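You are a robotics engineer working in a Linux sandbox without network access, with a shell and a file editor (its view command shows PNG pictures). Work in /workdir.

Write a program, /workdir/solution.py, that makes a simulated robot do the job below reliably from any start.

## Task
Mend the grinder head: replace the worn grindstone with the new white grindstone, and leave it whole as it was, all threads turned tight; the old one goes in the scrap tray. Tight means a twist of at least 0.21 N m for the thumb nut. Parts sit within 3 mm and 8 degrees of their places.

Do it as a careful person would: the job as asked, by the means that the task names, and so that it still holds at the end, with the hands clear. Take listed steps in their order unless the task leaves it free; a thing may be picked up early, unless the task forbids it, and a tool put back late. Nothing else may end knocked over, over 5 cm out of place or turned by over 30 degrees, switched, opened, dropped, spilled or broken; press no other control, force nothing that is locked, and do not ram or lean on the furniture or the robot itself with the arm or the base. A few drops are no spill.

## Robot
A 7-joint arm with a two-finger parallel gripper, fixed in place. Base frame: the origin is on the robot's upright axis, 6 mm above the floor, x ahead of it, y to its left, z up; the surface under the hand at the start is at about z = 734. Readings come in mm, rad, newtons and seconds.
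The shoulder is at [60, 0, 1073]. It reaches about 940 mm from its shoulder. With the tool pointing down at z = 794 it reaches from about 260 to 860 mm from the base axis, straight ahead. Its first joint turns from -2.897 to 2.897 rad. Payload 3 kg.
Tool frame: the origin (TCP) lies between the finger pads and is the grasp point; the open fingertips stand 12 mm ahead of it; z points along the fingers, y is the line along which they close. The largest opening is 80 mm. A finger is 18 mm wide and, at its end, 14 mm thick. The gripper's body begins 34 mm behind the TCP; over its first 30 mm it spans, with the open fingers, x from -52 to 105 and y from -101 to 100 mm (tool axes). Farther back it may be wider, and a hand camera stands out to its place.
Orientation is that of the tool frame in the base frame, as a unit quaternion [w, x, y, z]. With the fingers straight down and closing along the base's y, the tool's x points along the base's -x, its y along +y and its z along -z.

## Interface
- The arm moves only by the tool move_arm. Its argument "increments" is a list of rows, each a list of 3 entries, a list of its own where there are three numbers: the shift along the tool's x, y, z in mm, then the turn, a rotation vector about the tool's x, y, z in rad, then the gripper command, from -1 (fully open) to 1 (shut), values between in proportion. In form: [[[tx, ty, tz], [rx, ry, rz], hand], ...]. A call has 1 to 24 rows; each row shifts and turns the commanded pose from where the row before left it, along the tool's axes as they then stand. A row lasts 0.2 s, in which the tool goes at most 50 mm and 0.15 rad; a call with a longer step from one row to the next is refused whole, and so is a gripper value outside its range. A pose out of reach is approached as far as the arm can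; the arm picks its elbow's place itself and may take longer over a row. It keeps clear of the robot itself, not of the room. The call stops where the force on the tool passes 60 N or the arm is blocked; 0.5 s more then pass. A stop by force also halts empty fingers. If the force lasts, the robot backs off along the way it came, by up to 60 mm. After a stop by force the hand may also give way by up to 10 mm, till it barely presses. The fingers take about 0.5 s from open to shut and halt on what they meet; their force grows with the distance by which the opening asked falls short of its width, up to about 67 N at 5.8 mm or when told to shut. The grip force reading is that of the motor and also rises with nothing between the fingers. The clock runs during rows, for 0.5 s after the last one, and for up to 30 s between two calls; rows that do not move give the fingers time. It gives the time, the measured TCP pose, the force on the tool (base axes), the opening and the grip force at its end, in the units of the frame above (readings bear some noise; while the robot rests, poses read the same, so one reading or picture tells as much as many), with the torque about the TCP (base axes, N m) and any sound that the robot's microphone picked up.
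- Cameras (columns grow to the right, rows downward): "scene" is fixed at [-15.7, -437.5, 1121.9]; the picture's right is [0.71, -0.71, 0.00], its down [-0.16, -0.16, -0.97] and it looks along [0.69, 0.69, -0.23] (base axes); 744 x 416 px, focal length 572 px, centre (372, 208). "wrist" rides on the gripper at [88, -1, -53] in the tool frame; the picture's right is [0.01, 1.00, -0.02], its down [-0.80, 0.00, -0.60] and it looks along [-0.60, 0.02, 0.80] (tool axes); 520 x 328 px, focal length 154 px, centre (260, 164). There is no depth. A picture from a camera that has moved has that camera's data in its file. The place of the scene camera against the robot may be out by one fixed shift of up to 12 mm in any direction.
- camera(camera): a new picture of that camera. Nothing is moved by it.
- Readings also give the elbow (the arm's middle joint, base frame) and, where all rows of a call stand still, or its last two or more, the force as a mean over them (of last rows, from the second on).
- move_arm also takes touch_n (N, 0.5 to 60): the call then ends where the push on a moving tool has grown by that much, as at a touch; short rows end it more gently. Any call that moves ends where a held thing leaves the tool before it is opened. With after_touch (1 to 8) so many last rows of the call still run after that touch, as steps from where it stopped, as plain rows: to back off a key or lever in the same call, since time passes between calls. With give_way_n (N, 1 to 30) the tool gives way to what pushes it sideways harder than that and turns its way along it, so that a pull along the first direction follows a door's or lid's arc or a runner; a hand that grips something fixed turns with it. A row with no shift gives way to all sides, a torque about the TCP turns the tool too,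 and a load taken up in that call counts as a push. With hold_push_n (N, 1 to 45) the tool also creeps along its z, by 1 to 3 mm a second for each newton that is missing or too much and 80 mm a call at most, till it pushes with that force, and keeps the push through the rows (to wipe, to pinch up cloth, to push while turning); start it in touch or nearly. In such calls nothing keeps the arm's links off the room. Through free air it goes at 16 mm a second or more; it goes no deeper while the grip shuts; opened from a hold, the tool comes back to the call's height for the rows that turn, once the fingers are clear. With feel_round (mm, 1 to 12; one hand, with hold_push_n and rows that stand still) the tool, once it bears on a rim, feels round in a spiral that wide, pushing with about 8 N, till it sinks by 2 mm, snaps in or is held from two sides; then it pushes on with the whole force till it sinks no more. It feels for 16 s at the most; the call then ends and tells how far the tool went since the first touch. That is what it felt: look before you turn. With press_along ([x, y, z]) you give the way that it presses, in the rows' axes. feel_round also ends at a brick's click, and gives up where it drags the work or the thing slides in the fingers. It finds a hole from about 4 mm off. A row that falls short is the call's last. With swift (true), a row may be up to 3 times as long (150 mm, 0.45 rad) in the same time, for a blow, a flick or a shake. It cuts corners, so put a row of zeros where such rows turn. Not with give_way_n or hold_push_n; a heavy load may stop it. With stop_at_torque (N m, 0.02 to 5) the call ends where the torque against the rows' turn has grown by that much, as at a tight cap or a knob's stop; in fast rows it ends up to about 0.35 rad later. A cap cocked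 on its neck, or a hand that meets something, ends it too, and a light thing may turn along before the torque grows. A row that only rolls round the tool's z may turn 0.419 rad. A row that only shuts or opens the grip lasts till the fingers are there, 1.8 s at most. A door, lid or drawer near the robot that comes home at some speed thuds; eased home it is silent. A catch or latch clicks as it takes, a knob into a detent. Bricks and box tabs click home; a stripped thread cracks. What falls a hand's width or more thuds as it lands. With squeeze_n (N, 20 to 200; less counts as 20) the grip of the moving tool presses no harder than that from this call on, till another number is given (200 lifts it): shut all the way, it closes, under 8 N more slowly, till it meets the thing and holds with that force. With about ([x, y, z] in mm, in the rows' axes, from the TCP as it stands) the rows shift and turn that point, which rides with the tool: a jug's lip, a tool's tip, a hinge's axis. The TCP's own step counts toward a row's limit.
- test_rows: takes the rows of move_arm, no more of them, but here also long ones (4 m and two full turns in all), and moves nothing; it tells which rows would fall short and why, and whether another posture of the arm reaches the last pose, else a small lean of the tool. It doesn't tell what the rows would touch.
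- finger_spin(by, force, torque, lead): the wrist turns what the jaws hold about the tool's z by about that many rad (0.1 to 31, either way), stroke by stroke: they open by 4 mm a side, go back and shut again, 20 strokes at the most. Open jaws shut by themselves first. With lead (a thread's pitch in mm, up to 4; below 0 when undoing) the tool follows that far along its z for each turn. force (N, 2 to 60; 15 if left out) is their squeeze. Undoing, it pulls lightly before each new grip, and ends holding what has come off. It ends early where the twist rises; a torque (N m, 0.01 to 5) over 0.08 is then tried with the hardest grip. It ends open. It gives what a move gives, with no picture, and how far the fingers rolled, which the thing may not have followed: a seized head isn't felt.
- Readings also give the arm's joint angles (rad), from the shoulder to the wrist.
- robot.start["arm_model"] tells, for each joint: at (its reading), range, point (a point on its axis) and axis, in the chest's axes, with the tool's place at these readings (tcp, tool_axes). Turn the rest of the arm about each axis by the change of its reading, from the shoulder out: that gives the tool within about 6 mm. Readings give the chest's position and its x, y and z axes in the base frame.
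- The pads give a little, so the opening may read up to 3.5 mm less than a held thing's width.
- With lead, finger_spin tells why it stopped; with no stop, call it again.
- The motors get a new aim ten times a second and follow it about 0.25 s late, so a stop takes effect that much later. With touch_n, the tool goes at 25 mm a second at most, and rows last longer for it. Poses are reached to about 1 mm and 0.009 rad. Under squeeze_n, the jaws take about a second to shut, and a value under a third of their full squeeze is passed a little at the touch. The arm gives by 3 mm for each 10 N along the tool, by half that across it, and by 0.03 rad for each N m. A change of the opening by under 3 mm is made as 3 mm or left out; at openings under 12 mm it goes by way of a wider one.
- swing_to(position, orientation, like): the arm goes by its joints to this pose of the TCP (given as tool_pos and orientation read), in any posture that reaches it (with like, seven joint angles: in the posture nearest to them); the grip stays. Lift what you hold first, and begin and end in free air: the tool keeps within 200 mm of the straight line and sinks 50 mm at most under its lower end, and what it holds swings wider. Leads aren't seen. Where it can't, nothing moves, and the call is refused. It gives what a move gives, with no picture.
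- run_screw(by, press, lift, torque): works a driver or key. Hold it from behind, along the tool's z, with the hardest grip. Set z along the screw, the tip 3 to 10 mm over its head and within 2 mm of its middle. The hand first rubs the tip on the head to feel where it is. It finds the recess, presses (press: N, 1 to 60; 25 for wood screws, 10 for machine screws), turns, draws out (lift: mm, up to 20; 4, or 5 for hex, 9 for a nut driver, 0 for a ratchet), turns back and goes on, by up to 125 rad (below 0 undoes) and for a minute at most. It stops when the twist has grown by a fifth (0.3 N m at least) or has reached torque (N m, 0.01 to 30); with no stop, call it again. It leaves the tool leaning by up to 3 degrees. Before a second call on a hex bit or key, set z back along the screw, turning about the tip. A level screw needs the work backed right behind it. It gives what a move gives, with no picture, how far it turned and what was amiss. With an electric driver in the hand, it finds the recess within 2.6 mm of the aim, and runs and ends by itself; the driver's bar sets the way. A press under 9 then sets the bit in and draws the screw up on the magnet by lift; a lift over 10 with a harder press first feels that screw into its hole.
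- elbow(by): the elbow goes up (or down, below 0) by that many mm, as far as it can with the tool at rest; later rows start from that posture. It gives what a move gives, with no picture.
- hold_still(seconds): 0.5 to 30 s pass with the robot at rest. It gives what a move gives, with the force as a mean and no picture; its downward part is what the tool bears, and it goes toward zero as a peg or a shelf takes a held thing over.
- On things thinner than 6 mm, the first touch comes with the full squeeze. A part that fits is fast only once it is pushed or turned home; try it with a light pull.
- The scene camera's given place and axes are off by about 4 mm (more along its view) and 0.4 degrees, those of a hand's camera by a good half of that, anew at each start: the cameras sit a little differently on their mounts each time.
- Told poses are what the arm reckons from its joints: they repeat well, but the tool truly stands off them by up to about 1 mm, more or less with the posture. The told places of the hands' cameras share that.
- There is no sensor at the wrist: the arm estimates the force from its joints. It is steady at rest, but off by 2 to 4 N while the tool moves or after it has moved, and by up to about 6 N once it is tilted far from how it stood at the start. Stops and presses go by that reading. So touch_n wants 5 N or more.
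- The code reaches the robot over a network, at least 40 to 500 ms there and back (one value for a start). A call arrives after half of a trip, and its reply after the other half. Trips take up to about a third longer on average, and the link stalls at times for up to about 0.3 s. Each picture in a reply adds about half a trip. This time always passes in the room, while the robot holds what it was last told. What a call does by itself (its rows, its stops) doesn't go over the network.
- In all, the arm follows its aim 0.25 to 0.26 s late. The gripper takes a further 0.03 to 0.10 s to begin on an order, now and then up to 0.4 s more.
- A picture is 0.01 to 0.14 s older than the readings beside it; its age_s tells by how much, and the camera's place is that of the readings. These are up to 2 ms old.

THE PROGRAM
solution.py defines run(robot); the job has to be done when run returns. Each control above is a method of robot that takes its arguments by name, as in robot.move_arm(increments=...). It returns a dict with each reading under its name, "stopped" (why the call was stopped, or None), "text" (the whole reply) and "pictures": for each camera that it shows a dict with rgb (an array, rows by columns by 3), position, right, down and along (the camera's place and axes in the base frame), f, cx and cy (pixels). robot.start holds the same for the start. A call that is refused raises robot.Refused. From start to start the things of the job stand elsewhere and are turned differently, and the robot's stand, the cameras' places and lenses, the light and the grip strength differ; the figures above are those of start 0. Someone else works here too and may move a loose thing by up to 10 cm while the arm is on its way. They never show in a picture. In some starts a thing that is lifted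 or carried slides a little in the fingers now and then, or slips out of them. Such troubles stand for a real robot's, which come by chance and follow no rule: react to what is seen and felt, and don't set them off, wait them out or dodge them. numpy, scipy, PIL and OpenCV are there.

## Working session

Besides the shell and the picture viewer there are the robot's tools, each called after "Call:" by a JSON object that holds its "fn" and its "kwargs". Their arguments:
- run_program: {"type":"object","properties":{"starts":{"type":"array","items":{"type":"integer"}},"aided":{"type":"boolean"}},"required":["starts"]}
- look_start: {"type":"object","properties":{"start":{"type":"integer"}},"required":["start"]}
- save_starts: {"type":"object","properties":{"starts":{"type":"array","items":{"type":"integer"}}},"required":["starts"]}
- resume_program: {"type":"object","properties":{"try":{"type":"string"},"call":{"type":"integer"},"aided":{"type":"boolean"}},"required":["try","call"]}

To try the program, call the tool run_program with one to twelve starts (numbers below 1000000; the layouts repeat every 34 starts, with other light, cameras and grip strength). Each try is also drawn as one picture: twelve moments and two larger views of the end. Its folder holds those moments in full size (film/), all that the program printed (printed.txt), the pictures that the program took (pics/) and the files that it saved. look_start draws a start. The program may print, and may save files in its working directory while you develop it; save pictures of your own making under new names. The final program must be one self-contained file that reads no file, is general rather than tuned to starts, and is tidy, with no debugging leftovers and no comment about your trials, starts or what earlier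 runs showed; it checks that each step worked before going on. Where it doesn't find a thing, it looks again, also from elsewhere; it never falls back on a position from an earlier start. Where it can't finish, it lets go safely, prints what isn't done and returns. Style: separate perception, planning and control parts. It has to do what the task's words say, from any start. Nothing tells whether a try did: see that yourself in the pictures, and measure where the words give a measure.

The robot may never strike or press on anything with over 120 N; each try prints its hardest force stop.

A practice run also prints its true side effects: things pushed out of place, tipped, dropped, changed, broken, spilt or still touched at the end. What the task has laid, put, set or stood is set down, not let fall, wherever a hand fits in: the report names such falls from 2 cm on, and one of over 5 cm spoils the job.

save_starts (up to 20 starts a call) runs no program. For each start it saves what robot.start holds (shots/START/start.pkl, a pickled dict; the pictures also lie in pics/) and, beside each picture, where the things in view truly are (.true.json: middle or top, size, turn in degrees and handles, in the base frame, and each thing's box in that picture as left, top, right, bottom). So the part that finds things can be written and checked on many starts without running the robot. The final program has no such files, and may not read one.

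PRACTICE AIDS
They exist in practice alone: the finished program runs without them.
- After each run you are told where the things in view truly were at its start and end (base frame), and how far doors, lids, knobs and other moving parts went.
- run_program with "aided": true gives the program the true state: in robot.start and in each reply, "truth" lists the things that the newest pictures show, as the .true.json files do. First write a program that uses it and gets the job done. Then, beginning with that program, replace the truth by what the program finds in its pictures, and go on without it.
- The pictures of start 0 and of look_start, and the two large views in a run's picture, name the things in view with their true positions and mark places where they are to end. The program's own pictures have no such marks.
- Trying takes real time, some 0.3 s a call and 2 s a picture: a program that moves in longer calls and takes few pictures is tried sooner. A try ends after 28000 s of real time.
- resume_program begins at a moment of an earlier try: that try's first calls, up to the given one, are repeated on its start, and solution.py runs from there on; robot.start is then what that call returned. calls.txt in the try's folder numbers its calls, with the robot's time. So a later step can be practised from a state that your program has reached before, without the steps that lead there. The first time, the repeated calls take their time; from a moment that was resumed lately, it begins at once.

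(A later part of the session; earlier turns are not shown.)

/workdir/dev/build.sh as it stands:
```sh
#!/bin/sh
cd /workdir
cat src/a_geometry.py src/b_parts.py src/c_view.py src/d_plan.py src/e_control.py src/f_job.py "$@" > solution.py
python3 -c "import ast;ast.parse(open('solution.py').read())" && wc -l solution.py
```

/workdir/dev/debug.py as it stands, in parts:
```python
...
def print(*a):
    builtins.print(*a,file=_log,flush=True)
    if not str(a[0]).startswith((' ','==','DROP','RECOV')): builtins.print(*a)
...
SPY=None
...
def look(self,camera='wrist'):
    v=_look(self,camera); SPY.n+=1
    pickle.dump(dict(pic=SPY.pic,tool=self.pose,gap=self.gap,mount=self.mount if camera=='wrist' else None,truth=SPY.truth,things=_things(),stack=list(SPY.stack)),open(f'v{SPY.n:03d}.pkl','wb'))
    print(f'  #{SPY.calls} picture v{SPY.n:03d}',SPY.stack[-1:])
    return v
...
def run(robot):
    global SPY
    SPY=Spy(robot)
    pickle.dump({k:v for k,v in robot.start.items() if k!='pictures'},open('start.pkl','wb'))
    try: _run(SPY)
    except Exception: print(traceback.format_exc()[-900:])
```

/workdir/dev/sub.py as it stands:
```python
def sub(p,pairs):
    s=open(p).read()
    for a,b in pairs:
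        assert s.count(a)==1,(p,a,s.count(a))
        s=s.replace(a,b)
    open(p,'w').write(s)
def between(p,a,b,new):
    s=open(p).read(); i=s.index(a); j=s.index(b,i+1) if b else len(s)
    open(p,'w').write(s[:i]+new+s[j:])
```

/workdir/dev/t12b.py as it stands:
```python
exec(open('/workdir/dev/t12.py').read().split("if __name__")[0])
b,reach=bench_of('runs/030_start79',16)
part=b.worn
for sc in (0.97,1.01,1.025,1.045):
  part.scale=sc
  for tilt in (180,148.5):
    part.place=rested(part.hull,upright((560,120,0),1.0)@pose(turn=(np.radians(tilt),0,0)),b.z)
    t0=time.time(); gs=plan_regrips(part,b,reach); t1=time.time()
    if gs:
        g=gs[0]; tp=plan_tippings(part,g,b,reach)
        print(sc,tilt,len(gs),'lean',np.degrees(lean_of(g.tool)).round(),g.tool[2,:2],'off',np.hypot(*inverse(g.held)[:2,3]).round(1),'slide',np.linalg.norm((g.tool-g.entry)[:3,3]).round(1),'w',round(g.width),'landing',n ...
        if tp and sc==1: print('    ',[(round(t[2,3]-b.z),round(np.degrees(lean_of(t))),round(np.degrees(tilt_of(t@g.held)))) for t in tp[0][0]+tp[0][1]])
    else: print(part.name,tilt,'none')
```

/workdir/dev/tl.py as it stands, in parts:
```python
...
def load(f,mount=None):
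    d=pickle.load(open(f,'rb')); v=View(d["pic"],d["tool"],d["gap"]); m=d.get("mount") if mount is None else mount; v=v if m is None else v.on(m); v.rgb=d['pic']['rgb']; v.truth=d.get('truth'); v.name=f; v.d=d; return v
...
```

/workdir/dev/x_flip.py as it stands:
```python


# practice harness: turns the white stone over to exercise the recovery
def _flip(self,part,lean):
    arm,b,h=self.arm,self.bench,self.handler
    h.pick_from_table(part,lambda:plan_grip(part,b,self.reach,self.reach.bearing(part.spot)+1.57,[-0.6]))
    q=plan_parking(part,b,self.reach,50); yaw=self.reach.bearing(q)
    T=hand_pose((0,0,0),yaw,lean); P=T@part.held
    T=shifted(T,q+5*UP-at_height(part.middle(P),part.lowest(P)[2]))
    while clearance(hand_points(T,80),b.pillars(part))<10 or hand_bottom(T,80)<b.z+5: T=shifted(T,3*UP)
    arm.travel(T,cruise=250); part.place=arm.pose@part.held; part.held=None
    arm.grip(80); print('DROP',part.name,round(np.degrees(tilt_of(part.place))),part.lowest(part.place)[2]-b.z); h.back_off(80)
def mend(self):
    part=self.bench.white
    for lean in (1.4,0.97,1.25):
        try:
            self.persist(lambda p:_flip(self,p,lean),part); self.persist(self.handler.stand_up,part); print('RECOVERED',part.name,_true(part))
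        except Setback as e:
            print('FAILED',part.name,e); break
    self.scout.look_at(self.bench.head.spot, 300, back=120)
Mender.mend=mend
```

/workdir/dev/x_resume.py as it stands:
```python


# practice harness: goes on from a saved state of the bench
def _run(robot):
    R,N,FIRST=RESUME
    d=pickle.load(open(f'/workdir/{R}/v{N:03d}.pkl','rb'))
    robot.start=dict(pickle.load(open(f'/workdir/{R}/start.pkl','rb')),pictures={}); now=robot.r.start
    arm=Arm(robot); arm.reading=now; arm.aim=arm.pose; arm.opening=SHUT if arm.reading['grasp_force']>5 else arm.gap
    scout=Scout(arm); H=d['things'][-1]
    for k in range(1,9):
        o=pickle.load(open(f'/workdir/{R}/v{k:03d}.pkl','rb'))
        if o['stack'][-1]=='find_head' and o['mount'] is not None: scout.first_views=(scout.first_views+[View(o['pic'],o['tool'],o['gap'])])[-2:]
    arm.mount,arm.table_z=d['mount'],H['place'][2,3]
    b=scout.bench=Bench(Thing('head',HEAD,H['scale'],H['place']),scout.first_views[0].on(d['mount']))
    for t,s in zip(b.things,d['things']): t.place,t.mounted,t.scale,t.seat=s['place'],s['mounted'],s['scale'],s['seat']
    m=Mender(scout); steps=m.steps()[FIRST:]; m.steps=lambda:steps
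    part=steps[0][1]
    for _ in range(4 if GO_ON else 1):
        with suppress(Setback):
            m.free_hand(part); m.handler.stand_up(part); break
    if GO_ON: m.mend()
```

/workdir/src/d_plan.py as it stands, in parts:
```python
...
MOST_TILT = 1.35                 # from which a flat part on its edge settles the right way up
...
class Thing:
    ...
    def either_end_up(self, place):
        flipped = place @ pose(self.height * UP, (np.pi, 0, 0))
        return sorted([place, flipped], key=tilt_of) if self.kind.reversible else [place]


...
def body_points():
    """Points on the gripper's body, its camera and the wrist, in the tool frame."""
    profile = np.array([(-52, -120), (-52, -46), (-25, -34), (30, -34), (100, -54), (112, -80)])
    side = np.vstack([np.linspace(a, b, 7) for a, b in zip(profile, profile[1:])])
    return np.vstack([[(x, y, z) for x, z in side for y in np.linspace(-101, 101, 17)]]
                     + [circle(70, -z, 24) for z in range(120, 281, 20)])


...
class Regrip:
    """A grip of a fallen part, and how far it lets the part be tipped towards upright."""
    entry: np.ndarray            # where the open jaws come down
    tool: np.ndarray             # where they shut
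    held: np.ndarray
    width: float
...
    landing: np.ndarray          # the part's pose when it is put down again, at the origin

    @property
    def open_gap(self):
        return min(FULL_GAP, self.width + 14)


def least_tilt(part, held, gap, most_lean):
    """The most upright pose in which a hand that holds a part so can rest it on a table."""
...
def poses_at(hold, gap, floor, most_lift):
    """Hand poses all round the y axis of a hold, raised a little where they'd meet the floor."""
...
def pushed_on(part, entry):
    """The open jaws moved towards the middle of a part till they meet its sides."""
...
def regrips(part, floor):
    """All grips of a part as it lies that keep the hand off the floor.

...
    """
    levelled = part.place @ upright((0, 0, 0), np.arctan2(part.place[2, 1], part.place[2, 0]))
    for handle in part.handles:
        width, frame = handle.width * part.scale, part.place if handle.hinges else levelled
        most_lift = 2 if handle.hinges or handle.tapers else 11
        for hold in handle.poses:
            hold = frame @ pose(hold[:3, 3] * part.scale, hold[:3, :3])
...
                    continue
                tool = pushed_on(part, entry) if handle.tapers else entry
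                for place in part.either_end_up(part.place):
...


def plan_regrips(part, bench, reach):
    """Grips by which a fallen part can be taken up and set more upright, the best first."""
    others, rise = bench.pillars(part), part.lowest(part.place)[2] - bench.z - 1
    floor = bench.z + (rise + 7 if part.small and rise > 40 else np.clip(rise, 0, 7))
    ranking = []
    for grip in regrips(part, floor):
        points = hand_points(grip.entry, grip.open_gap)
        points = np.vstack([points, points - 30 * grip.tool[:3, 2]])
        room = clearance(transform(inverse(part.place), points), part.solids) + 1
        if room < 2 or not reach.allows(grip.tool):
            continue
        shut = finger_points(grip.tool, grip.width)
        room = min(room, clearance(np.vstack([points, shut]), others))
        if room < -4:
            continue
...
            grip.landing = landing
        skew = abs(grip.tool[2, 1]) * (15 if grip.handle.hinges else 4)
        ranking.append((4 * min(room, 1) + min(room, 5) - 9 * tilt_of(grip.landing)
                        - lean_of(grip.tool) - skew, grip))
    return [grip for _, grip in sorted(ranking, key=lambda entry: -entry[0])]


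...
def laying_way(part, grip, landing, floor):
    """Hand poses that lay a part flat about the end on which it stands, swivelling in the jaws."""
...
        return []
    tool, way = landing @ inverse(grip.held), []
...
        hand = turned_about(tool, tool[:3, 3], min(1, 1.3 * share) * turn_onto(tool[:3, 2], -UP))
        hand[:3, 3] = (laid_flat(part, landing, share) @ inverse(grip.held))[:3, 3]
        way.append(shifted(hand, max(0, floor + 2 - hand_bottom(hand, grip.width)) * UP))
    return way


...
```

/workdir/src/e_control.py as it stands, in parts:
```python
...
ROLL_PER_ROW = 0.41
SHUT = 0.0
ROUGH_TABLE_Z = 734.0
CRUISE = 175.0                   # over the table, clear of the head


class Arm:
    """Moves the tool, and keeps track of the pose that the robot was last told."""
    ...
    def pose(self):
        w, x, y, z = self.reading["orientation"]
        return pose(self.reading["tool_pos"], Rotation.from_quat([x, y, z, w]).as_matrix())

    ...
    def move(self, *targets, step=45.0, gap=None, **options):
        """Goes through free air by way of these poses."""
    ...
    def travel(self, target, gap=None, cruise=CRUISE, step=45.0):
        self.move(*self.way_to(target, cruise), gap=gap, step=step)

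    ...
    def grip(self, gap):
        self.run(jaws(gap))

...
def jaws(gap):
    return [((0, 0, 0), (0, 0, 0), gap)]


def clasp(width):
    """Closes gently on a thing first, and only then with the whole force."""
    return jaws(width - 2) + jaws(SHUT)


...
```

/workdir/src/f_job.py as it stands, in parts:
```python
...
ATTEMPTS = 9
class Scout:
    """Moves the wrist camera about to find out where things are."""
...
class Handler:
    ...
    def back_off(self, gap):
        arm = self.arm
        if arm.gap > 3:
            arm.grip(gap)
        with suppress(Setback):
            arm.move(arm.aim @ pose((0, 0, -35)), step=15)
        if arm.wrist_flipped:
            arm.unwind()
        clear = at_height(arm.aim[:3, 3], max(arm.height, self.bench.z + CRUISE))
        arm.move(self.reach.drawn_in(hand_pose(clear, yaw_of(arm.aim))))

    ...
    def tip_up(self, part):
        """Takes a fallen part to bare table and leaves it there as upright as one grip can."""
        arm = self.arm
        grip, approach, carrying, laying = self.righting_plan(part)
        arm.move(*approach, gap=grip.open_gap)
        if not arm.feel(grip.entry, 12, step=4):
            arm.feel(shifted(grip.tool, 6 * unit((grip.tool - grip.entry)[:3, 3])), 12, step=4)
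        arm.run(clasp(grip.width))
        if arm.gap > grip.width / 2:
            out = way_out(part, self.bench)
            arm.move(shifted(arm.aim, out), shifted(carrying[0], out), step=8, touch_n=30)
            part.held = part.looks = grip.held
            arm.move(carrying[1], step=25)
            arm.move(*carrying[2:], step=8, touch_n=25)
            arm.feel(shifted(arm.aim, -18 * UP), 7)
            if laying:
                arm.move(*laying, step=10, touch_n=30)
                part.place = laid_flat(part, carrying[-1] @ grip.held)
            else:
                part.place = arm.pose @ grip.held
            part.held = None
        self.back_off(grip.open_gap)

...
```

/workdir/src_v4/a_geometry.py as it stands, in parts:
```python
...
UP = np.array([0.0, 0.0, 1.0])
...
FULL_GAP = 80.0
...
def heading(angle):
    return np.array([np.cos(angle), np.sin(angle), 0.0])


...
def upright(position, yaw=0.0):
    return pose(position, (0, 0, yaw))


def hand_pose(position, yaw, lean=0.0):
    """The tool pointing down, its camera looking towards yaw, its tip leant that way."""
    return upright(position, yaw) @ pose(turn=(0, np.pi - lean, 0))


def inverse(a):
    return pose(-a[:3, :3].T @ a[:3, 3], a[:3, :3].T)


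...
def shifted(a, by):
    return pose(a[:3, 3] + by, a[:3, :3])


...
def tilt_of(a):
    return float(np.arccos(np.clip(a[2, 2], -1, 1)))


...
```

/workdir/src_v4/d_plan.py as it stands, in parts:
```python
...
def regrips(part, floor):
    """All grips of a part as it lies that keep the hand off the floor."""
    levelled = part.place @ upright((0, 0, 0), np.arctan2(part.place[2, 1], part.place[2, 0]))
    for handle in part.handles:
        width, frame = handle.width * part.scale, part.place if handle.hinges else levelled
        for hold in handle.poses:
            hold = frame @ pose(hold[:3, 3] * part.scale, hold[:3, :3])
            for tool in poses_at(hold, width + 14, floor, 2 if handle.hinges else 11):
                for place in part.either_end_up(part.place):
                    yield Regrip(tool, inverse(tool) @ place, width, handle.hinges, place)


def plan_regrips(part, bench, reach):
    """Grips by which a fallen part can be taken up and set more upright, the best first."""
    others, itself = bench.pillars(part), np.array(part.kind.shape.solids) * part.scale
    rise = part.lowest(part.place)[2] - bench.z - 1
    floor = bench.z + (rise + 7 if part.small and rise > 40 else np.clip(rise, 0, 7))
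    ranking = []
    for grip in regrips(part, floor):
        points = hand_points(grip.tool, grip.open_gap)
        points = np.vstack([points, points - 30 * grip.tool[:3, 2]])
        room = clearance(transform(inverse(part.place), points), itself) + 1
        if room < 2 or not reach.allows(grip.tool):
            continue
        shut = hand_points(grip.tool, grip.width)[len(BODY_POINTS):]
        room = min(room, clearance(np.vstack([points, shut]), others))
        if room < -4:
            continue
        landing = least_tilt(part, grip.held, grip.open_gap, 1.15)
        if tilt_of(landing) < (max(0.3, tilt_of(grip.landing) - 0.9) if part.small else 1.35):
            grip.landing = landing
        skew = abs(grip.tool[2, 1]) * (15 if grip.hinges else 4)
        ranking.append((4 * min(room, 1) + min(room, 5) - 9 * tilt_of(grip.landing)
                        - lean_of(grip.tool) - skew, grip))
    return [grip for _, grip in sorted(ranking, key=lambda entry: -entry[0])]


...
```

```bash
cd /workdir && python3 - <<'E'
import sys; sys.path.insert(0,'dev')
from sub import *
sub('src/d_plan.py',[
('''    width: float
    hinges: bool
''','''    width: float
    handle: Handle
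'''),
('''                tool = pushed_on(part, entry) if handle.tapers else entry
                for place in part.either_end_up(part.place):
                    yield Regrip(entry, tool, inverse(tool) @ place, width, handle.hinges, place)
''','''                slanting = abs(entry[:3, 2] @ part.place[:3, 2]) < np.cos(0.36)
                if handle.tapers and slanting and 2 * part.radius > FULL_GAP + 1.5:
                    continue
                tool = pushed_on(part, entry) if handle.tapers else entry
                for place in part.either_end_up(part.place):
                    yield Regrip(entry, tool, inverse(tool) @ place, width, handle, place)
'''),
('''    """All grips of a part as it lies that keep the hand off the floor."""
''','''    """All grips of a part as it lies that keep the hand off the floor.

    A part that is wider than the jaws would slide off the tips of slanting fingers.
    """
'''),
('grip.open_gap, 1.15)','grip.open_gap, 1.52 if grip.handle.tapers else 1.15)'),
('(15 if grip.hinges else 4)','(15 if grip.handle.hinges else 4)'),
('''    tool, way = landing @ inverse(grip.held), []
    for share in np.linspace(0, 1, 7)[1:] if grip.hinges and tilt_of(landing) < MOST_TILT else ():
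''','''    if not grip.handle.hinges or tilt_of(landing) > MOST_TILT:
        return []
    tool, way = landing @ inverse(grip.held), []
    for share in np.linspace(0, 1, 7)[1:]:
'''),
])
E
sed -i 's/upright((431.9,408.5,0),1.0)/upright((560,120,0),1.0)/; s/for tilt in (180,148.5,90,60,8)/for tilt in (180,148.5)/; s/(0.97,1.0,1.04)/(0.97,1.01,1.025,1.045)/' dev/t12b.py; python3 dev/t12b.py; echo "RESUME=('runs/032_start46',42,6); GO_ON=0; ATTEMPTS=4" > /tmp/r.py; dev/build.sh dev/debug.py dev/x_resume.py /tmp/r.py
```

```text
0.97 180 1035 lean 40.0 [-0.64  0.  ] off 12.0 slide 21.0 w 72 landing 62.0 10 15.3
0.97 148.5 425 lean 49.0 [-0.75  0.  ] off 12.0 slide 21.0 w 72 landing 31.0 12 5.8
1.01 180 594 lean 0.0 [0. 0.] off 15.7 slide 14.6 w 75 landing 180.0 19 8.1
1.01 148.5 174 lean 11.0 [0.2 0. ] off 16.5 slide 17.9 w 75 landing 148.0 19 2.7
1.025 180 594 lean 20.0 [-0.34  0.  ] off 19.6 slide 15.2 w 76 landing 75.0 9 7.7
1.025 148.5 176 lean 11.0 [0.2 0. ] off 19.6 slide 15.2 w 76 landing 75.0 9 2.5
1.045 180 594 lean 20.0 [-0.34  0.  ] off 21.2 slide 18.5 w 77 landing 75.0 10 8.0
1.045 148.5 178 lean 11.0 [0.2 0. ] off 21.2 slide 18.5 w 77 landing 75.0 10 2.7
2255 solution.py
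```

```bash
cd /workdir && sed -i 's/FULL_GAP + 1.5:/FULL_GAP + 2.5:/' src/d_plan.py && sed -i 's/(0.97,1.01,1.025,1.045)/(1.0186,1.021)/' dev/t12b.py; python3 dev/t12b.py; dev/build.sh dev/debug.py dev/x_resume.py /tmp/r.py
```

```text
1.0186 180 594 lean 20.0 [-0.34  0.  ] off 18.0 slide 16.6 w 75 landing 75.0 9 8.5
1.0186 148.5 174 lean 11.0 [0.2 0. ] off 18.0 slide 16.6 w 75 landing 75.0 9 2.7
1.021 180 594 lean 20.0 [-0.34  0.  ] off 18.1 slide 16.7 w 76 landing 75.0 9 8.5
1.021 148.5 176 lean 11.0 [0.2 0. ] off 18.1 slide 16.7 w 76 landing 75.0 9 2.6
2255 solution.py
```

Call:
{"fn": "resume_program", "kwargs": {"try": "runs/032_start46", "call": 128, "aided": true}}

```text
start 46: the program ran to its end; ended at 569 s after 83 calls; force stops 0; side effects: none; picture: runs/036_start46/film.png
truly, at the start (base frame, mm): white grindstone middle [699.0, 249.0, 747.0], turned 15.0 degrees; upper grinding plate middle [559.0, 426.0, 817.0], turned -50.0 degrees; throat cover middle [559.0, 426.0, 840.0], turned -50.0 degrees; thumb nut middle [512.0, 483.0, 835.0], turned 111.0 degrees; thumb nut middle [606.0, 369.0, 833.0], turned -50.0 degrees; millhead scrap top [326.0, 505.0, 736.0], turned -49.0 degrees; scrap tray middle [326.0, 505.0, 747.0], turned -49.0 degrees
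truly, at the end (base frame, mm): 
!! SETBACK stand_up(white grindstone) the white grindstone could not be stood up
```

```bash
cd /workdir && grep -v '^\s*$' $(ls -d runs/* | tail -1)/log.txt | grep -E 'EXAMINE|RIGHTING|SETBACK|tip_up n|back_off n' | sed 's/white grindstone//; s/stopped in row//' | cut -c1-150 | head -34
```

```text
  #1 t320.6 back_off n1 p[458.0, 194.4, 837.2] y-162.2 l0 F[-0.6, 1.3, 1.2] Mz0.1 g80.0/0.0 
  #2 t321.8 back_off n3 p[457.6, 194.4, 872.7] y-162.2 l0 F[0.0, 0.4, 0.1] Mz-0.03 g80.0/0.1 
  #3 t322.6 back_off n1 p[458.0, 193.3, 908.6] y-162.3 l0 F[-0.3, 1.4, -1.1] Mz0.0 g80.0/0.1 
   EXAMINE  | 1 4 | 445.5 169.7 732.7 | q 0.77 [445.5 169.8 747.9] 180 true [([446.0, 170.0, 747.0], 180)] cpu 12
   RIGHTING  lean 20 x.z -0.34 y.z -0.0 width 77 landing 75 room 81.2 cpu 8
  #15 t367.9 tip_up n24 p[411.0, 189.9, 925.2] y35.8 l13 F[0.6, 0.1, -0.7] Mz0.02 g80.0/0.1 
  #16 t372.4 tip_up n13 p[403.0, 200.8, 795.6] y-36.7 l20 F[-0.2, 0.5, 0.6] Mz0.03 g80.0/0.1 
  #17 t375.1 tip_up n11 p[413.9, 193.5, 757.5] y-36.5 l19 F[-1.0, 0.7, 1.3] Mz0.07 g80.0/0.0 
  #18 t377.1 tip_up n7 p[433.3, 179.1, 758.0] y-36.7 l19 F[-1.3, 2.0, -0.4] Mz0.11 g80.0/0.3 
  #19 t378.1 tip_up n2 p[433.6, 178.9, 758.0] y-36.6 l19 F[-1.0, 1.6, 0.4] Mz0.06 g11.3/0.2  2: the held thing left the tool; the commanded pose is no
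  #20 t379.2 back_off n1 p[433.5, 179.1, 757.9] y-36.6 l19 F[-1.0, 1.6, 0.4] Mz0.05 g80.0/0.0 
  #21 t380.4 back_off n3 p[423.9, 185.5, 791.4] y-36.6 l19 F[-1.6, 1.0, -0.4] Mz-0.18 g80.0/0.0 
  #22 t381.7 back_off n3 p[423.4, 185.2, 907.5] y-36.8 l0 F[-0.6, 1.4, -0.2] Mz-0.07 g80.0/0.0 
   EXAMINE  | 5 8 | 445.5 169.8 732.7 | q 0.82 [480.9 137.2 747.5] 180 true [] cpu 13
   RIGHTING  lean 20 x.z -0.34 y.z -0.0 width 77 landing 75 room 127.4 cpu 8
  #33 t421.5 tip_up n24 p[429.9, 126.3, 925.0] y38.2 l18 F[-0.4, 1.8, 0.0] Mz0.05 g80.0/0.1 
  #34 t424.1 tip_up n6 p[430.0, 121.6, 794.3] y16.8 l20 F[-0.6, 1.4, 1.1] Mz-0.04 g80.0/0.1 
  #35 t426.7 tip_up n10 p[443.1, 125.3, 756.3] y16.8 l20 F[0.0, 1.2, 1.0] Mz-0.03 g80.0/0.0 
  #36 t428.8 tip_up n7 p[466.4, 132.6, 756.2] y16.8 l20 F[-2.0, -0.1, 1.6] Mz-0.04 g80.0/0.1 
  #37 t429.9 tip_up n2 p[466.8, 132.4, 757.1] y16.9 l20 F[-1.5, 1.6, 1.1] Mz-0.09 g15.6/0.0  2: the held thing left the tool; the commanded pose is no
  #38 t431.1 back_off n1 p[466.7, 132.4, 757.2] y16.9 l20 F[-1.5, 1.6, 1.2] Mz-0.1 g79.2/0.0 
  #39 t432.3 back_off n3 p[454.8, 129.2, 789.6] y16.9 l20 F[0.1, 1.3, 0.8] Mz-0.02 g79.2/0.0 
  #40 t434.3 back_off n3 p[454.9, 129.0, 908.0] y16.9 l0 F[0.0, 1.5, 0.0] Mz0.03 g79.2/0.1 
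   EXAMINE  | 9 12 | 480.9 137.2 732.7 | q 0.83 [521.1 151.  747.8] 180 true [([521.0, 151.0, 747.0], 180)] cpu 13
   RIGHTING  lean 20 x.z -0.34 y.z -0.0 width 77 landing 75 room 64.8 cpu 8
  #51 t475.5 tip_up n24 p[467.9, 159.1, 925.4] y33.2 l15 F[-0.9, 0.9, 1.4] Mz0.05 g79.2/0.1 
  #52 t478.1 tip_up n10 p[469.6, 166.1, 795.4] y-16.5 l20 F[-0.4, 0.6, 1.8] Mz-0.04 g79.2/0.0 
  #53 t480.9 tip_up n11 p[482.8, 162.1, 756.9] y-16.6 l20 F[-0.5, 0.9, 2.0] Mz0.07 g79.2/0.1 
  #54 t482.9 tip_up n7 p[506.6, 154.9, 756.5] y-16.6 l20 F[-1.1, 0.8, 0.5] Mz-0.04 g79.2/0.7 
  #55 t484.4 tip_up n2 p[506.4, 155.0, 757.1] y-16.5 l20 F[-0.9, 0.5, 1.1] Mz-0.1 g0.0/47.4 
  #56 t485.6 back_off n3 p[495.0, 158.1, 790.0] y-16.5 l20 F[-0.2, 1.0, -0.5] Mz-0.05 g0.0/47.7 
  #57 t487.0 back_off n3 p[494.4, 158.2, 907.4] y-16.3 l0 F[-0.5, 1.1, -1.0] Mz-0.08 g0.0/47.3 
   EXAMINE  | 13 16 | 521.1 151.0 732.7 | q 0.07 [558.3 132.3 750.4] 178 true [] cpu 13
   EXAMINE  | 18 21 | 561.7 86.5 732.7 | q 0.82 [559.5  50.5 748.1] 180 true [] cpu 12
```

```bash
cd /workdir && cat > /tmp/r.py <<'E'

def _run(robot):
    robot.start=dict(pickle.load(open('/workdir/runs/032_start46/start.pkl','rb')),pictures={}); now=robot.r.start
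    arm=Arm(robot); arm.reading=now; arm.aim=arm.pose; arm.opening=80; arm.table_z=z=732.7
    Scout(arm); c=np.array([446,170,z+24.1])
    for k,(lean,dz,soft) in enumerate(((0,0,0),(0.35,0,1),(0.35,-5,1),(0.35,-5,0),(0.55,-6,1),(0.55,-6,0),(0.7,-7,1),(0.8,0,1),(1.0,0,1))):
        arm.travel(hand_pose(c+150*UP,0.35),80); arm.look()
        t=[t for t in SPY.truth if t['name'].startswith('white')]
        if t: c[:2]=t[0]['centre'][:2]
        yaw=0.35+(1.3 if c[1]<200 else -1.3)
        lead=9*np.cos(lean)+12*np.sin(lean)
        e=hand_pose(c-38*heading(yaw)+dz*UP,yaw,lean); g=hand_pose(c-(lead+4)*heading(yaw)+dz*UP,yaw,lean)
        arm.move(e@pose((0,0,-40))); arm.move(e,step=10); arm.move(g,step=3)
        gaps=[]
        arm.run(jaws(0)*3,squeeze_n=20) if soft else arm.run(clasp(77),squeeze_n=200)
        gaps.append((arm.gap,arm.reading['grasp_force']))
        with suppress(Setback):
            if arm.gap>60:
                arm.move(shifted(g,8*UP),step=4); arm.run(jaws(0)*24); gaps.append((arm.gap,arm.reading['grasp_force'])); arm.move(g,step=4)
                arm.run(jaws(0)*24,squeeze_n=200); gaps.append((arm.gap,arm.reading['grasp_force']))
        print('lean',lean,dz,soft,c,bool(t),gaps)
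        lost=arm.gap<60
        arm.grip(80); arm.move(e,e@pose((0,0,-50)),step=10)
        if lost: c+=50*heading(yaw)
E
dev/build.sh dev/debug.py /tmp/r.py
```

```text
2257 solution.py
```

Call:
{"fn": "resume_program", "kwargs": {"try": "runs/032_start46", "call": 128, "aided": true}}

```text
start 46: the program ran to its end; ended at 417 s after 41 calls; force stops 0; side effects: millhead stone is still touched; picture: runs/037_start46/film.png
truly, at the start (base frame, mm): white grindstone middle [699.0, 249.0, 747.0], turned 15.0 degrees; upper grinding plate middle [559.0, 426.0, 817.0], turned -50.0 degrees; throat cover middle [559.0, 426.0, 840.0], turned -50.0 degrees; thumb nut middle [512.0, 483.0, 835.0], turned 111.0 degrees; thumb nut middle [606.0, 369.0, 833.0], turned -50.0 degrees; millhead scrap top [326.0, 505.0, 736.0], turned -49.0 degrees; scrap tray middle [326.0, 505.0, 747.0], turned -49.0 degrees
truly, at the end (base frame, mm): white grindstone middle [519.0, 126.0, 752.0], turned -14.0 degrees; upper grinding plate middle [559.0, 426.0, 817.0], turned -50.0 degrees; throat cover middle [559.0, 426.0, 840.0], turned -50.0 degrees; thumb nut middle [512.0, 483.0, 835.0], turned 111.0 degrees; thumb nut middle [606.0, 369.0, 833.0], turned -50.0 degrees; scrap tray middle [326.0, 505.0, 747.0], turned -49.0 degrees
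lean 0 0 0 [446.  170.  756.8] True [(79.2, 62.9), (79.2, 63.0), (79.2, 63.5)]
lean 0.35 0 1 [445.  177.  756.8] True [(79.2, 17.3), (78.4, 17.9), (77.2, 60.9)]
lean 0.35 -5 1 [445.  185.  756.8] True [(79.6, 15.4), (79.2, 19.1), (78.8, 60.3)]
Traceback (most recent call last):
  File "solution.py", line 2232, in run
    try: _run(SPY)
         ~~~~^^^^^
  File "solution.py", line 2246, in _run
    arm.move(e@pose((0,0,-40))); arm.move(e,step=10); arm.move(g,step=3)
                                 ~~~~~~~~^^^^^^^^^^^
  File "solution.py", line 1447, in move
    raise Setback("the arm was stopped on its way")
<run_path>.Setback: the arm was stopped on its way
```

```bash
cd /workdir && grep -E '^  #' runs/037_start46/log.txt | tail -9 | cut -c1-220
```

```text
  #33 t398.5  n24 p[446.1, 168.4, 759.7] y94.4 l20 F[0.2, 1.6, -1.8] Mz-0.07 g79.2/19.1 
  #34 t399.6  n3 p[446.1, 167.7, 752.3] y94.4 l20 F[-0.1, 2.3, 0.5] Mz0.16 g79.2/18.3 
  #35 t405.0  n24 p[446.3, 168.0, 752.3] y94.6 l20 F[-0.4, 1.1, 0.3] Mz0.03 g78.8/60.3 
  #36 t406.3  n1 p[446.3, 168.0, 752.3] y94.6 l20 F[0.1, 1.0, 0.3] Mz0.03 g80.0/0.1 
  #37 t408.5  n8 p[449.6, 130.1, 798.7] y94.6 l20 F[-0.3, 1.7, -0.3] Mz-0.09 g80.0/0.0 
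  #38 t412.3  n16 p[445.4, 184.5, 906.7] y20.2 l0 F[-0.6, 0.7, 1.0] Mz0.13 g80.0/0.0 
  #39 picture v004 []
  #40 t415.4  n12 p[449.5, 133.6, 789.6] y95.1 l20 F[-0.4, 1.7, 0.9] Mz0.12 g80.0/0.0 
  #41 t417.0  n5 p[453.7, 143.8, 766.8] y94.3 l20 F[-0.6, -2.4, 42.4] Mz-0.11 g80.0/0.2 
```

```bash
cd /workdir && python3 - <<'E'
import pickle,numpy as np
from PIL import Image
ims=[]
for k in (3,4):
    d=pickle.load(open(f'runs/037_start46/v{k:03d}.pkl','rb')); ims.append(d['pic']['rgb']); print(d['tool'][:3,3],[(t['centre'],t['tilt']) for t in d['truth'] if t['name'].startswith('white')])
Image.fromarray(np.hstack(ims).astype('uint8')).save('/tmp/a.png')
E
```

```text
[445.  177.5 906.8] [([445.0, 185.0, 747.0], 180)]
[445.4 184.5 906.7] []
```

View /tmp/a.png

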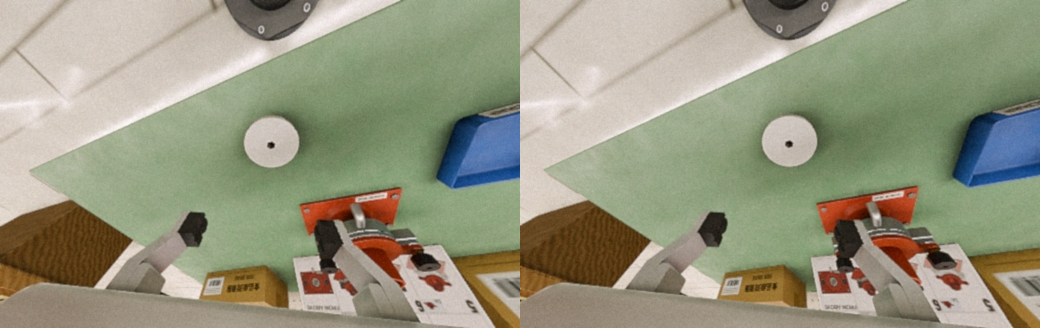

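```bash
cd /workdir && python3 - <<'E'
import sys; sys.path.insert(0,'dev')
from sub import *
between('src/d_plan.py','def regrips(part, floor):','def plan_regrips','''def regrips(part, floor):
    """All grips of a part as it lies that keep the hand off the floor.

    A part much wider than the jaws slides off slanting fingertips, so it has to lie on the pads.
    """
    levelled = part.place @ upright((0, 0, 0), np.arctan2(part.place[2, 1], part.place[2, 0]))
    for handle in part.handles:
        width, frame = handle.width * part.scale, part.place if handle.hinges else levelled
        most_lift = 2 if handle.hinges or handle.tapers else 11
        for hold in handle.poses:
            hold = frame @ pose(hold[:3, 3] * part.scale, hold[:3, :3])
            for entry in poses_at(hold, width + 14, floor, most_lift):
                if handle.tapers and 2 * part.radius > FULL_GAP + 2.5:
                    if entry[:3, 2] @ part.place[:3, 2] < np.cos(0.36):
                        continue
                    entry = entry @ pose((0, 0, 6))
                tool = pushed_on(part, entry) if handle.tapers else entry
                for place in part.either_end_up(part.place):
                    yield Regrip(entry, tool, inverse(tool) @ place, width, handle, place)


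''')
E
sed -i 's/(1.0186,1.021)/(1.0186,1.045)/' dev/t12b.py; python3 dev/t12b.py; echo "RESUME=('runs/032_start46',42,6); GO_ON=0; ATTEMPTS=3" > /tmp/r.py; dev/build.sh dev/debug.py dev/x_resume.py /tmp/r.py
```

```text
1.0186 180 594 lean 0.0 [0. 0.] off 16.9 slide 13.6 w 75 landing 180.0 19 9.6
1.0186 148.5 174 lean 11.0 [0.2 0. ] off 14.7 slide 17.8 w 75 landing 148.0 19 3.0
1.045 180 594 lean 20.0 [-0.34  0.  ] off 19.2 slide 14.3 w 77 landing 75.0 10 9.8
1.045 148.5 177 lean 11.0 [0.2 0. ] off 19.2 slide 14.3 w 77 landing 75.0 10 3.1
2256 solution.py
```

```bash
cd /workdir && sed -i 's/circle(70, -z, 24)/circle(65, -z, 24)/' src/d_plan.py && python3 dev/t12b.py; dev/build.sh dev/debug.py dev/x_resume.py /tmp/r.py
```

```text
1.0186 180 594 lean 20.0 [-0.34  0.  ] off 14.7 slide 17.8 w 75 landing 75.0 9 9.5
1.0186 148.5 174 lean 11.0 [0.2 0. ] off 14.7 slide 17.8 w 75 landing 75.0 9 3.0
1.045 180 594 lean 20.0 [-0.34  0.  ] off 19.2 slide 14.3 w 77 landing 73.0 10 9.5
1.045 148.5 177 lean 11.0 [0.2 0. ] off 19.2 slide 14.3 w 77 landing 73.0 10 2.9
2256 solution.py
```

Call:
{"fn": "resume_program", "kwargs": {"try": "runs/032_start46", "call": 128, "aided": true}}

```text
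start 46: the program ran to its end; ended at 383 s after 20 calls; force stops 0; side effects: none; picture: runs/038_start46/film.png
truly, at the start (base frame, mm): white grindstone middle [699.0, 249.0, 747.0], turned 15.0 degrees; upper grinding plate middle [559.0, 426.0, 817.0], turned -50.0 degrees; throat cover middle [559.0, 426.0, 840.0], turned -50.0 degrees; thumb nut middle [512.0, 483.0, 835.0], turned 111.0 degrees; thumb nut middle [606.0, 369.0, 833.0], turned -50.0 degrees; millhead scrap top [326.0, 505.0, 736.0], turned -49.0 degrees; scrap tray middle [326.0, 505.0, 747.0], turned -49.0 degrees
truly, at the end (base frame, mm): white grindstone middle [447.0, 79.0, 752.0], turned -95.0 degrees; upper grinding plate middle [559.0, 426.0, 817.0], turned -50.0 degrees; throat cover middle [559.0, 426.0, 840.0], turned -50.0 degrees; thumb nut middle [512.0, 483.0, 835.0], turned 111.0 degrees; thumb nut middle [606.0, 369.0, 833.0], turned -50.0 degrees
!! SETBACK tip_up(white grindstone) the arm was stopped on its way
```

```bash
cd /workdir && grep -v '^\s*$' $(ls -d runs/* | tail -1)/log.txt | grep -E 'EXAMINE|RIGHTING|SETBACK|tip_up n|back_off n' | sed 's/white grindstone//; s/stopped in row//' | cut -c1-150 | sed -n 4,30p
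```

```text
   EXAMINE  | 1 4 | 445.5 169.7 732.7 | q 0.78 [445.6 169.8 748.1] 180 true [([446.0, 170.0, 747.0], 180)] cpu 14
   RIGHTING  lean 20 x.z -0.34 y.z 0.0 width 77 landing 73 room 78.3 cpu 8
  #15 t370.3 tip_up n24 p[414.5, 187.9, 925.3] y34.3 l14 F[-0.6, 0.7, 0.5] Mz-0.05 g80.0/0.1 
  #16 t375.2 tip_up n14 p[408.9, 198.6, 789.3] y-38.5 l20 F[-1.1, 0.6, 0.4] Mz0.12 g80.0/0.1 
  #17 t377.8 tip_up n10 p[419.8, 191.2, 751.2] y-38.4 l20 F[-0.1, 0.9, 0.8] Mz0.02 g80.0/0.0 
  #18 t379.6 tip_up n6 p[435.9, 178.3, 751.2] y-38.4 l20 F[-1.4, 1.5, -0.4] Mz0.06 g80.0/0.1 
  #19 t381.5 tip_up n2 p[436.1, 178.3, 751.7] y-38.4 l20 F[-2.2, 1.1, 0.5] Mz0.02 g77.2/62.9 
  #20 t383.2 tip_up n20 p[435.1, 178.6, 771.1] y-38.4 l20 F[-1.7, 0.4, 0.0] Mz-0.04 g0.0/45.6  4: the held thing left the tool; the commanded pose is 
!! SETBACK tip_up() the arm was stopped on its way
```

```bash
cd /workdir && python3 - <<'E'
import sys; sys.path.insert(0,'dev')
from sub import *
sub('src/f_job.py',[
('arm.run(clasp(grip.width))','arm.run(clasp(grip.width), squeeze_n=LIGHT_SQUEEZE if grip.handle.tapers else FULL_SQUEEZE)'),
('pose((0, 0, -35)), step=15)','pose((0, 0, -35)), step=15, squeeze_n=FULL_SQUEEZE)')])
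sub('src/e_control.py',[('SHUT = 0.0\n','SHUT = 0.0\nLIGHT_SQUEEZE = 20\nFULL_SQUEEZE = 200\n')])
E
awk 'length>100' src/*.py; dev/build.sh dev/debug.py dev/x_resume.py /tmp/r.py
```

```text
2258 solution.py
```

Call:
{"fn": "resume_program", "kwargs": {"try": "runs/032_start46", "call": 128, "aided": true}}

```text
start 46: the program ran to its end; ended at 374 s after 19 calls; force stops 0; side effects: the hand isn't clear of millhead stone; picture: runs/039_start46/film.png
truly, at the start (base frame, mm): white grindstone middle [699.0, 249.0, 747.0], turned 15.0 degrees; upper grinding plate middle [559.0, 426.0, 817.0], turned -50.0 degrees; throat cover middle [559.0, 426.0, 840.0], turned -50.0 degrees; thumb nut middle [512.0, 483.0, 835.0], turned 111.0 degrees; thumb nut middle [606.0, 369.0, 833.0], turned -50.0 degrees; millhead scrap top [326.0, 505.0, 736.0], turned -49.0 degrees; scrap tray middle [326.0, 505.0, 747.0], turned -49.0 degrees
truly, at the end (base frame, mm): white grindstone middle [443.0, 188.0, 752.0], turned -12.0 degrees; upper grinding plate middle [559.0, 426.0, 817.0], turned -50.0 degrees; throat cover middle [559.0, 426.0, 840.0], turned -50.0 degrees; thumb nut middle [512.0, 483.0, 835.0], turned 111.0 degrees; thumb nut middle [606.0, 369.0, 833.0], turned -50.0 degrees; scrap tray middle [326.0, 505.0, 747.0], turned -49.0 degrees
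!! SETBACK tip_up(white grindstone) the arm was stopped on its way
```

```bash
cd /workdir && grep -v '^\s*$' $(ls -d runs/* | tail -1)/log.txt | grep -E 'EXAMINE|RIGHTING|SETBACK|tip_up n|back_off n' | sed 's/white grindstone//; s/stopped in row//' | cut -c1-150 | sed -n 5,30p
```

```text
   RIGHTING  lean 20 x.z -0.34 y.z 0.0 width 77 landing 73 room 115.6 cpu 7
  #15 t367.1 tip_up n21 p[450.3, 123.0, 788.3] y96.6 l20 F[-0.9, 1.2, 0.6] Mz0.13 g80.0/0.1 
  #16 t369.7 tip_up n10 p[448.8, 136.6, 751.5] y96.6 l20 F[-0.1, 1.3, 0.5] Mz0.07 g80.0/0.1 
  #17 t371.5 tip_up n6 p[446.5, 156.8, 751.5] y96.6 l20 F[-0.6, -0.8, -1.2] Mz-0.03 g80.0/0.0 
  #18 t372.6 tip_up n2 p[446.5, 156.9, 751.6] y97.3 l20 F[-0.5, 0.4, 0.1] Mz0.0 g79.6/15.3 
  #19 t374.4 tip_up n20 p[446.8, 155.7, 778.9] y97.0 l20 F[-0.3, 1.3, -0.4] Mz-0.16 g65.1/0.1  5: the held thing left the tool; the commanded pose is 
!! SETBACK tip_up() the arm was stopped on its way
```

```bash
cd /workdir && python3 - <<'E'
import sys; sys.path.insert(0,'dev')
from sub import *
sub('src/f_job.py',[
('arm.run(clasp(grip.width), squeeze_n=LIGHT_SQUEEZE if grip.handle.tapers else FULL_SQUEEZE)','arm.run(clasp(grip.width))'),
('pose((0, 0, -35)), step=15, squeeze_n=FULL_SQUEEZE)','pose((0, 0, -35)), step=15)')])
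sub('src/e_control.py',[('SHUT = 0.0\nLIGHT_SQUEEZE = 20\nFULL_SQUEEZE = 200\n','SHUT = 0.0\n')])
sub('src/d_plan.py',[
('''                if handle.tapers and 2 * part.radius > FULL_GAP + 2.5:
                    if entry[:3, 2] @ part.place[:3, 2] < np.cos(0.36):
                        continue
                    entry = entry @ pose((0, 0, 6))
''','''                square = entry[:3, 2] @ part.place[:3, 2] > np.cos(0.1)
                if handle.tapers and 2 * part.radius > FULL_GAP + 1.7 and not square:
                    continue
'''),
('''    A part much wider than the jaws slides off slanting fingertips, so it has to lie on the pads.
''','''    A part that is wider than the jaws stays in them only if the fingers stand square to it.
'''),
('''        landing = least_tilt(part, grip.held, grip.open_gap, 1.52 if grip.handle.tapers else 1.15)
        if tilt_of(landing) < (max(0.3, tilt_of(grip.landing) - 0.9) if part.small else MOST_TILT):
            grip.landing = landing
''','''        landing = least_tilt(part, grip.held, grip.open_gap, 1.5 if grip.handle.tapers else 1.15)
        most_tilt = max(0.3, tilt_of(grip.landing) - 0.9) if part.small else MOST_TILT
        on_rim = grip.handle.tapers and abs(tilt_of(landing) - np.pi / 2) < 0.02
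        if tilt_of(landing) < most_tilt or on_rim:
            grip.landing = landing
''')])
E
sed -i 's/(1.0186,1.045)/(1.0,1.01,1.045)/' dev/t12b.py; python3 dev/t12b.py; dev/build.sh dev/debug.py dev/x_resume.py /tmp/r.py
```

```text
1.0 180 1038 lean 40.0 [-0.64  0.  ] off 17.2 slide 20.8 w 74 landing 56.0 9 16.4
     [(36, 40, 180), (46, 15, 155), (60, 9, 131), (69, 34, 106), (70, 59, 81), (63, 84, 56)]
1.0 148.5 432 lean 49.0 [-0.75  0.  ] off 14.9 slide 19.1 w 74 landing 30.0 12 6.1
     [(51, 48, 148), (61, 25, 125), (67, 1, 101), (67, 23, 77), (60, 46, 54), (45, 70, 30)]
1.01 180 162 lean 4.0 [-0.07  0.  ] off 15.7 slide 14.6 w 75 landing 90.0 9 2.7
1.01 148.5 54 lean 27.0 [0.46 0.  ] off 15.7 slide 14.6 w 75 landing 90.0 9 1.1
1.045 180 162 lean 4.0 [-0.07  0.  ] off 21.4 slide 14.1 w 77 landing 90.0 10 2.8
1.045 148.5 54 lean 27.0 [0.46 0.  ] off 21.4 slide 14.1 w 77 landing 90.0 10 1.1
2257 solution.py
```

Call:
{"fn": "resume_program", "kwargs": {"try": "runs/032_start46", "call": 128, "aided": true}}

```text
start 46: the program ran to its end; ended at 387 s after 22 calls; force stops 0; side effects: none; picture: runs/040_start46/film.png
truly, at the start (base frame, mm): white grindstone middle [699.0, 249.0, 747.0], turned 15.0 degrees; upper grinding plate middle [559.0, 426.0, 817.0], turned -50.0 degrees; throat cover middle [559.0, 426.0, 840.0], turned -50.0 degrees; thumb nut middle [512.0, 483.0, 835.0], turned 111.0 degrees; thumb nut middle [606.0, 369.0, 833.0], turned -50.0 degrees; millhead scrap top [326.0, 505.0, 736.0], turned -49.0 degrees; scrap tray middle [326.0, 505.0, 747.0], turned -49.0 degrees
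truly, at the end (base frame, mm): white grindstone middle [446.0, 188.0, 747.0], turned -129.0 degrees; thumb nut middle [512.0, 483.0, 835.0], turned 111.0 degrees; millhead scrap top [326.0, 505.0, 736.0], turned -49.0 degrees; scrap tray middle [326.0, 505.0, 747.0], turned -49.0 degrees
!! SETBACK tip_up(white grindstone) the arm was stopped on its way
```

```bash
cd /workdir && grep -v '^\s*$' $(ls -d runs/* | tail -1)/log.txt | grep -E 'EXAMINE|RIGHTING|SETBACK|tip_up n|back_off n' | sed 's/white grindstone//; s/stopped in row//' | cut -c1-150 | sed -n 5,36p
```

```text
   RIGHTING  lean 4 x.z -0.07 y.z 0.0 width 77 landing 90 room 103.4 cpu 3
  #15 t362.9 tip_up n18 p[450.0, 131.9, 797.3] y96.9 l4 F[0.4, 1.5, 0.8] Mz0.1 g80.0/0.1 
  #16 t365.5 tip_up n10 p[449.5, 134.9, 757.9] y96.9 l4 F[-0.2, 1.1, 1.3] Mz0.06 g80.0/0.1 
  #17 t367.3 tip_up n6 p[447.2, 154.2, 758.2] y96.9 l4 F[-0.2, 0.6, -0.9] Mz0.01 g80.0/0.1 
  #18 t368.5 tip_up n2 p[447.2, 154.3, 758.2] y96.9 l4 F[-0.7, 0.5, -0.7] Mz-0.02 g79.2/62.5 
  #19 t375.0 tip_up n20 p[448.0, 148.2, 901.8] y96.9 l4 F[-0.6, 1.0, -2.8] Mz-0.02 g79.2/62.0 
  #20 t378.4 tip_up n14 p[430.7, 193.3, 901.7] y-10.9 l4 F[-1.3, 0.5, -2.2] Mz-0.11 g79.2/62.3 
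  #21 t385.6 tip_up n24 p[442.9, 191.3, 791.1] y-11.3 l38 F[-0.1, 1.8, -2.9] Mz0.25 g78.4/57.9 
  #22 t387.1 tip_up n8 p[451.7, 189.0, 803.9] y-11.6 l61 F[0.0, 1.6, -0.6] Mz0.34 g51.9/0.0  4: the held thing left the tool; the commanded pose is no
!! SETBACK tip_up() the arm was stopped on its way
```

```bash
cd /workdir && grep -h '== tip_up' runs/032_start76/log.txt | head -3; grep -m1 -B6 RIGHTING runs/032_start76/log.txt | cut -c1-60; sed -i 's/for lean in (1.4,0.97,1.25):/for lean in (1.4,1.4,1.3):/; s/arm.travel(T,cruise=250); part.place/arm.travel(T,cruise=250); part.place/' dev/x_flip.py; grep -c 'left the tool' runs/032_start76/log.txt; grep -m3 -E '^  #[0-9]+ t[0-9.]+  n' runs/032_start76/log.txt | cut -c1-260
```

```text
== tip_up(white grindstone) call 122
== tip_up(white grindstone) call 175
== tip_up(white grindstone) call 233
  #121 t345.7 examine n15 p[767.1, 208.7, 847.1] y-172.0 l0 
  #122 picture v044 ['examine']
   EXAMINE white grindstone | 41 44 | 788.0 210.9 747.8 | q 
== tip_up(white grindstone) call 122
   test 5 every row is in reach
   test 15 every row is in reach
   RIGHTING white grindstone lean 56 x.z 0.83 y.z -0.0 width
1
  #30 t69.4  n24 p[556.6, 234.4, 998.2] y84.8 l30 F[-1.3, 1.1, -2.2] Mz0.11 g23.7/45.7 
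  #31 t73.5  n19 p[573.0, 175.4, 997.7] y27.1 l73 F[-0.2, -0.4, -2.4] Mz0.09 g23.7/45.7 out of reach, approached as far as the arm can: row 14 (row 14: joint 5 at its end (1 is at the shoulder); short by 4.0 mm and 0.105 rad)
  #65 t177.8  n24 p[611.5, 188.0, 997.6] y42.8 l49 F[-0.1, -0.4, -0.8] Mz0.13 g23.7/44.9 
```

```bash
cd /workdir && cat > /tmp/r.py <<'E'
RESUME=('runs/032_start76',44,6); GO_ON=0; ATTEMPTS=4
E
dev/build.sh dev/debug.py dev/x_resume.py /tmp/r.py
```

```text
2257 solution.py
```

Call:
{"fn": "resume_program", "kwargs": {"try": "runs/032_start76", "call": 122, "aided": true}}

```text
start 76: the program ran to its end; ended at 491 s after 45 calls; force stops 0; side effects: none; picture: runs/041_start76/film.png
truly, at the start (base frame, mm): white grindstone middle [533.0, 321.0, 761.0], turned -62.0 degrees; feed auger middle [575.0, 501.0, 844.0], turned -50.0 degrees; upper grinding plate middle [575.0, 501.0, 826.0], turned -50.0 degrees; throat cover middle [575.0, 501.0, 847.0], turned -50.0 degrees; thumb nut middle [530.0, 553.0, 841.0], turned -50.0 degrees; thumb nut middle [619.0, 448.0, 841.0], turned 32.0 degrees; millhead scrap top [408.0, 565.0, 752.0], turned -48.0 degrees
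truly, at the end (base frame, mm): white grindstone middle [584.0, 174.0, 761.0], turned -15.0 degrees; upper grinding plate middle [575.0, 501.0, 826.0], turned -50.0 degrees; throat cover middle [575.0, 501.0, 847.0], turned -50.0 degrees; thumb nut middle [530.0, 553.0, 841.0], turned -50.0 degrees; thumb nut middle [619.0, 448.0, 841.0], turned 32.0 degrees; millhead scrap top [408.0, 565.0, 752.0], turned -48.0 degrees; scrap tray middle [408.0, 565.0, 763.0], turned -48.0 degrees
```

```bash
cd /workdir && grep -v '^\s*$' $(ls -d runs/* | tail -1)/log.txt | grep -E 'EXAMINE|RIGHTING|SETBACK|tip_up n|back_off n' | sed 's/white grindstone//; s/stopped in row//' | cut -c1-150 | sed -n 4,30p
```

```text
   EXAMINE  | 1 4 | 592.4 175.9 747.8 | q 0.0 [552.4 125.4 798.4] 82 true [([805.0, 243.0, 761.0], 180)] cpu 14
   EXAMINE  | 6 9 | 778.0 235.9 747.8 | q 0.84 [805.4 243.1 761.9] 180 true [([805.0, 243.0, 761.0], 180)] cpu 13
   RIGHTING  lean 36 x.z -0.59 y.z 0.0 width 71 landing 63 room 146.1 cpu 8
  #25 t437.3 tip_up n24 p[763.9, 206.9, 953.9] y55.8 l33 F[-0.1, 0.3, 0.4] Mz0.03 g79.5/0.1 
  #26 t439.4 tip_up n6 p[764.9, 205.0, 802.6] y43.1 l36 F[0.9, -0.2, -0.5] Mz0.12 g79.5/0.1 
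  #27 t442.2 tip_up n10 p[781.1, 220.4, 770.5] y43.2 l36 F[-0.7, -0.2, -1.7] Mz0.04 g79.5/0.0 
  #28 t444.4 tip_up n7 p[800.9, 239.5, 769.8] y43.2 l36 F[-0.4, 0.5, -0.1] Mz0.08 g79.5/0.0 
  #29 t445.9 tip_up n2 p[800.9, 239.6, 769.6] y43.2 l36 F[-0.5, 0.6, 0.3] Mz0.08 g77.0/46.1 
  #30 t452.6 tip_up n20 p[796.4, 234.6, 913.6] y43.2 l36 F[0.1, -1.1, -2.0] Mz0.18 g77.0/46.3 
  #31 t455.5 tip_up n10 p[567.7, 184.1, 914.5] y-32.4 l36 F[0.6, -0.3, -2.0] Mz0.04 g77.0/46.4 
  #32 t463.0 tip_up n24 p[577.0, 177.7, 803.1] y-32.3 l19 F[-0.3, -0.3, -2.9] Mz0.07 g77.0/45.5 
  #33 t465.5 tip_up n8 p[589.2, 170.8, 806.8] y-32.2 l81 F[-0.2, -1.1, -2.4] Mz0.14 g77.0/46.1 
  #34 t468.3 tip_up n10 p[589.1, 172.1, 792.2] y-32.1 l81 F[-1.5, -1.3, -0.2] Mz-0.02 g77.0/45.5  10: the force on the tool changed by as much as was 
  #35 t469.9 back_off n1 p[588.6, 171.3, 792.1] y-32.1 l81 F[-1.5, -2.5, -0.8] Mz-0.12 g79.9/0.0 
  #36 t471.3 back_off n3 p[617.9, 153.0, 798.2] y-32.6 l81 F[-1.4, -1.9, -0.7] Mz-0.05 g79.9/0.0 
  #37 t474.6 back_off n11 p[617.3, 153.6, 922.9] y-32.7 l0 F[0.4, 0.7, 0.3] Mz0.05 g79.9/0.1 
   EXAMINE  | 10 13 | 578.0 179.0 747.8 | q 0.74 [583.8 173.  762.5] 0 true [([584.0, 174.0, 761.0], 0)] cpu 13
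```

```bash
cd /workdir && dev/build.sh dev/debug.py
```

```text
2235 solution.py
```

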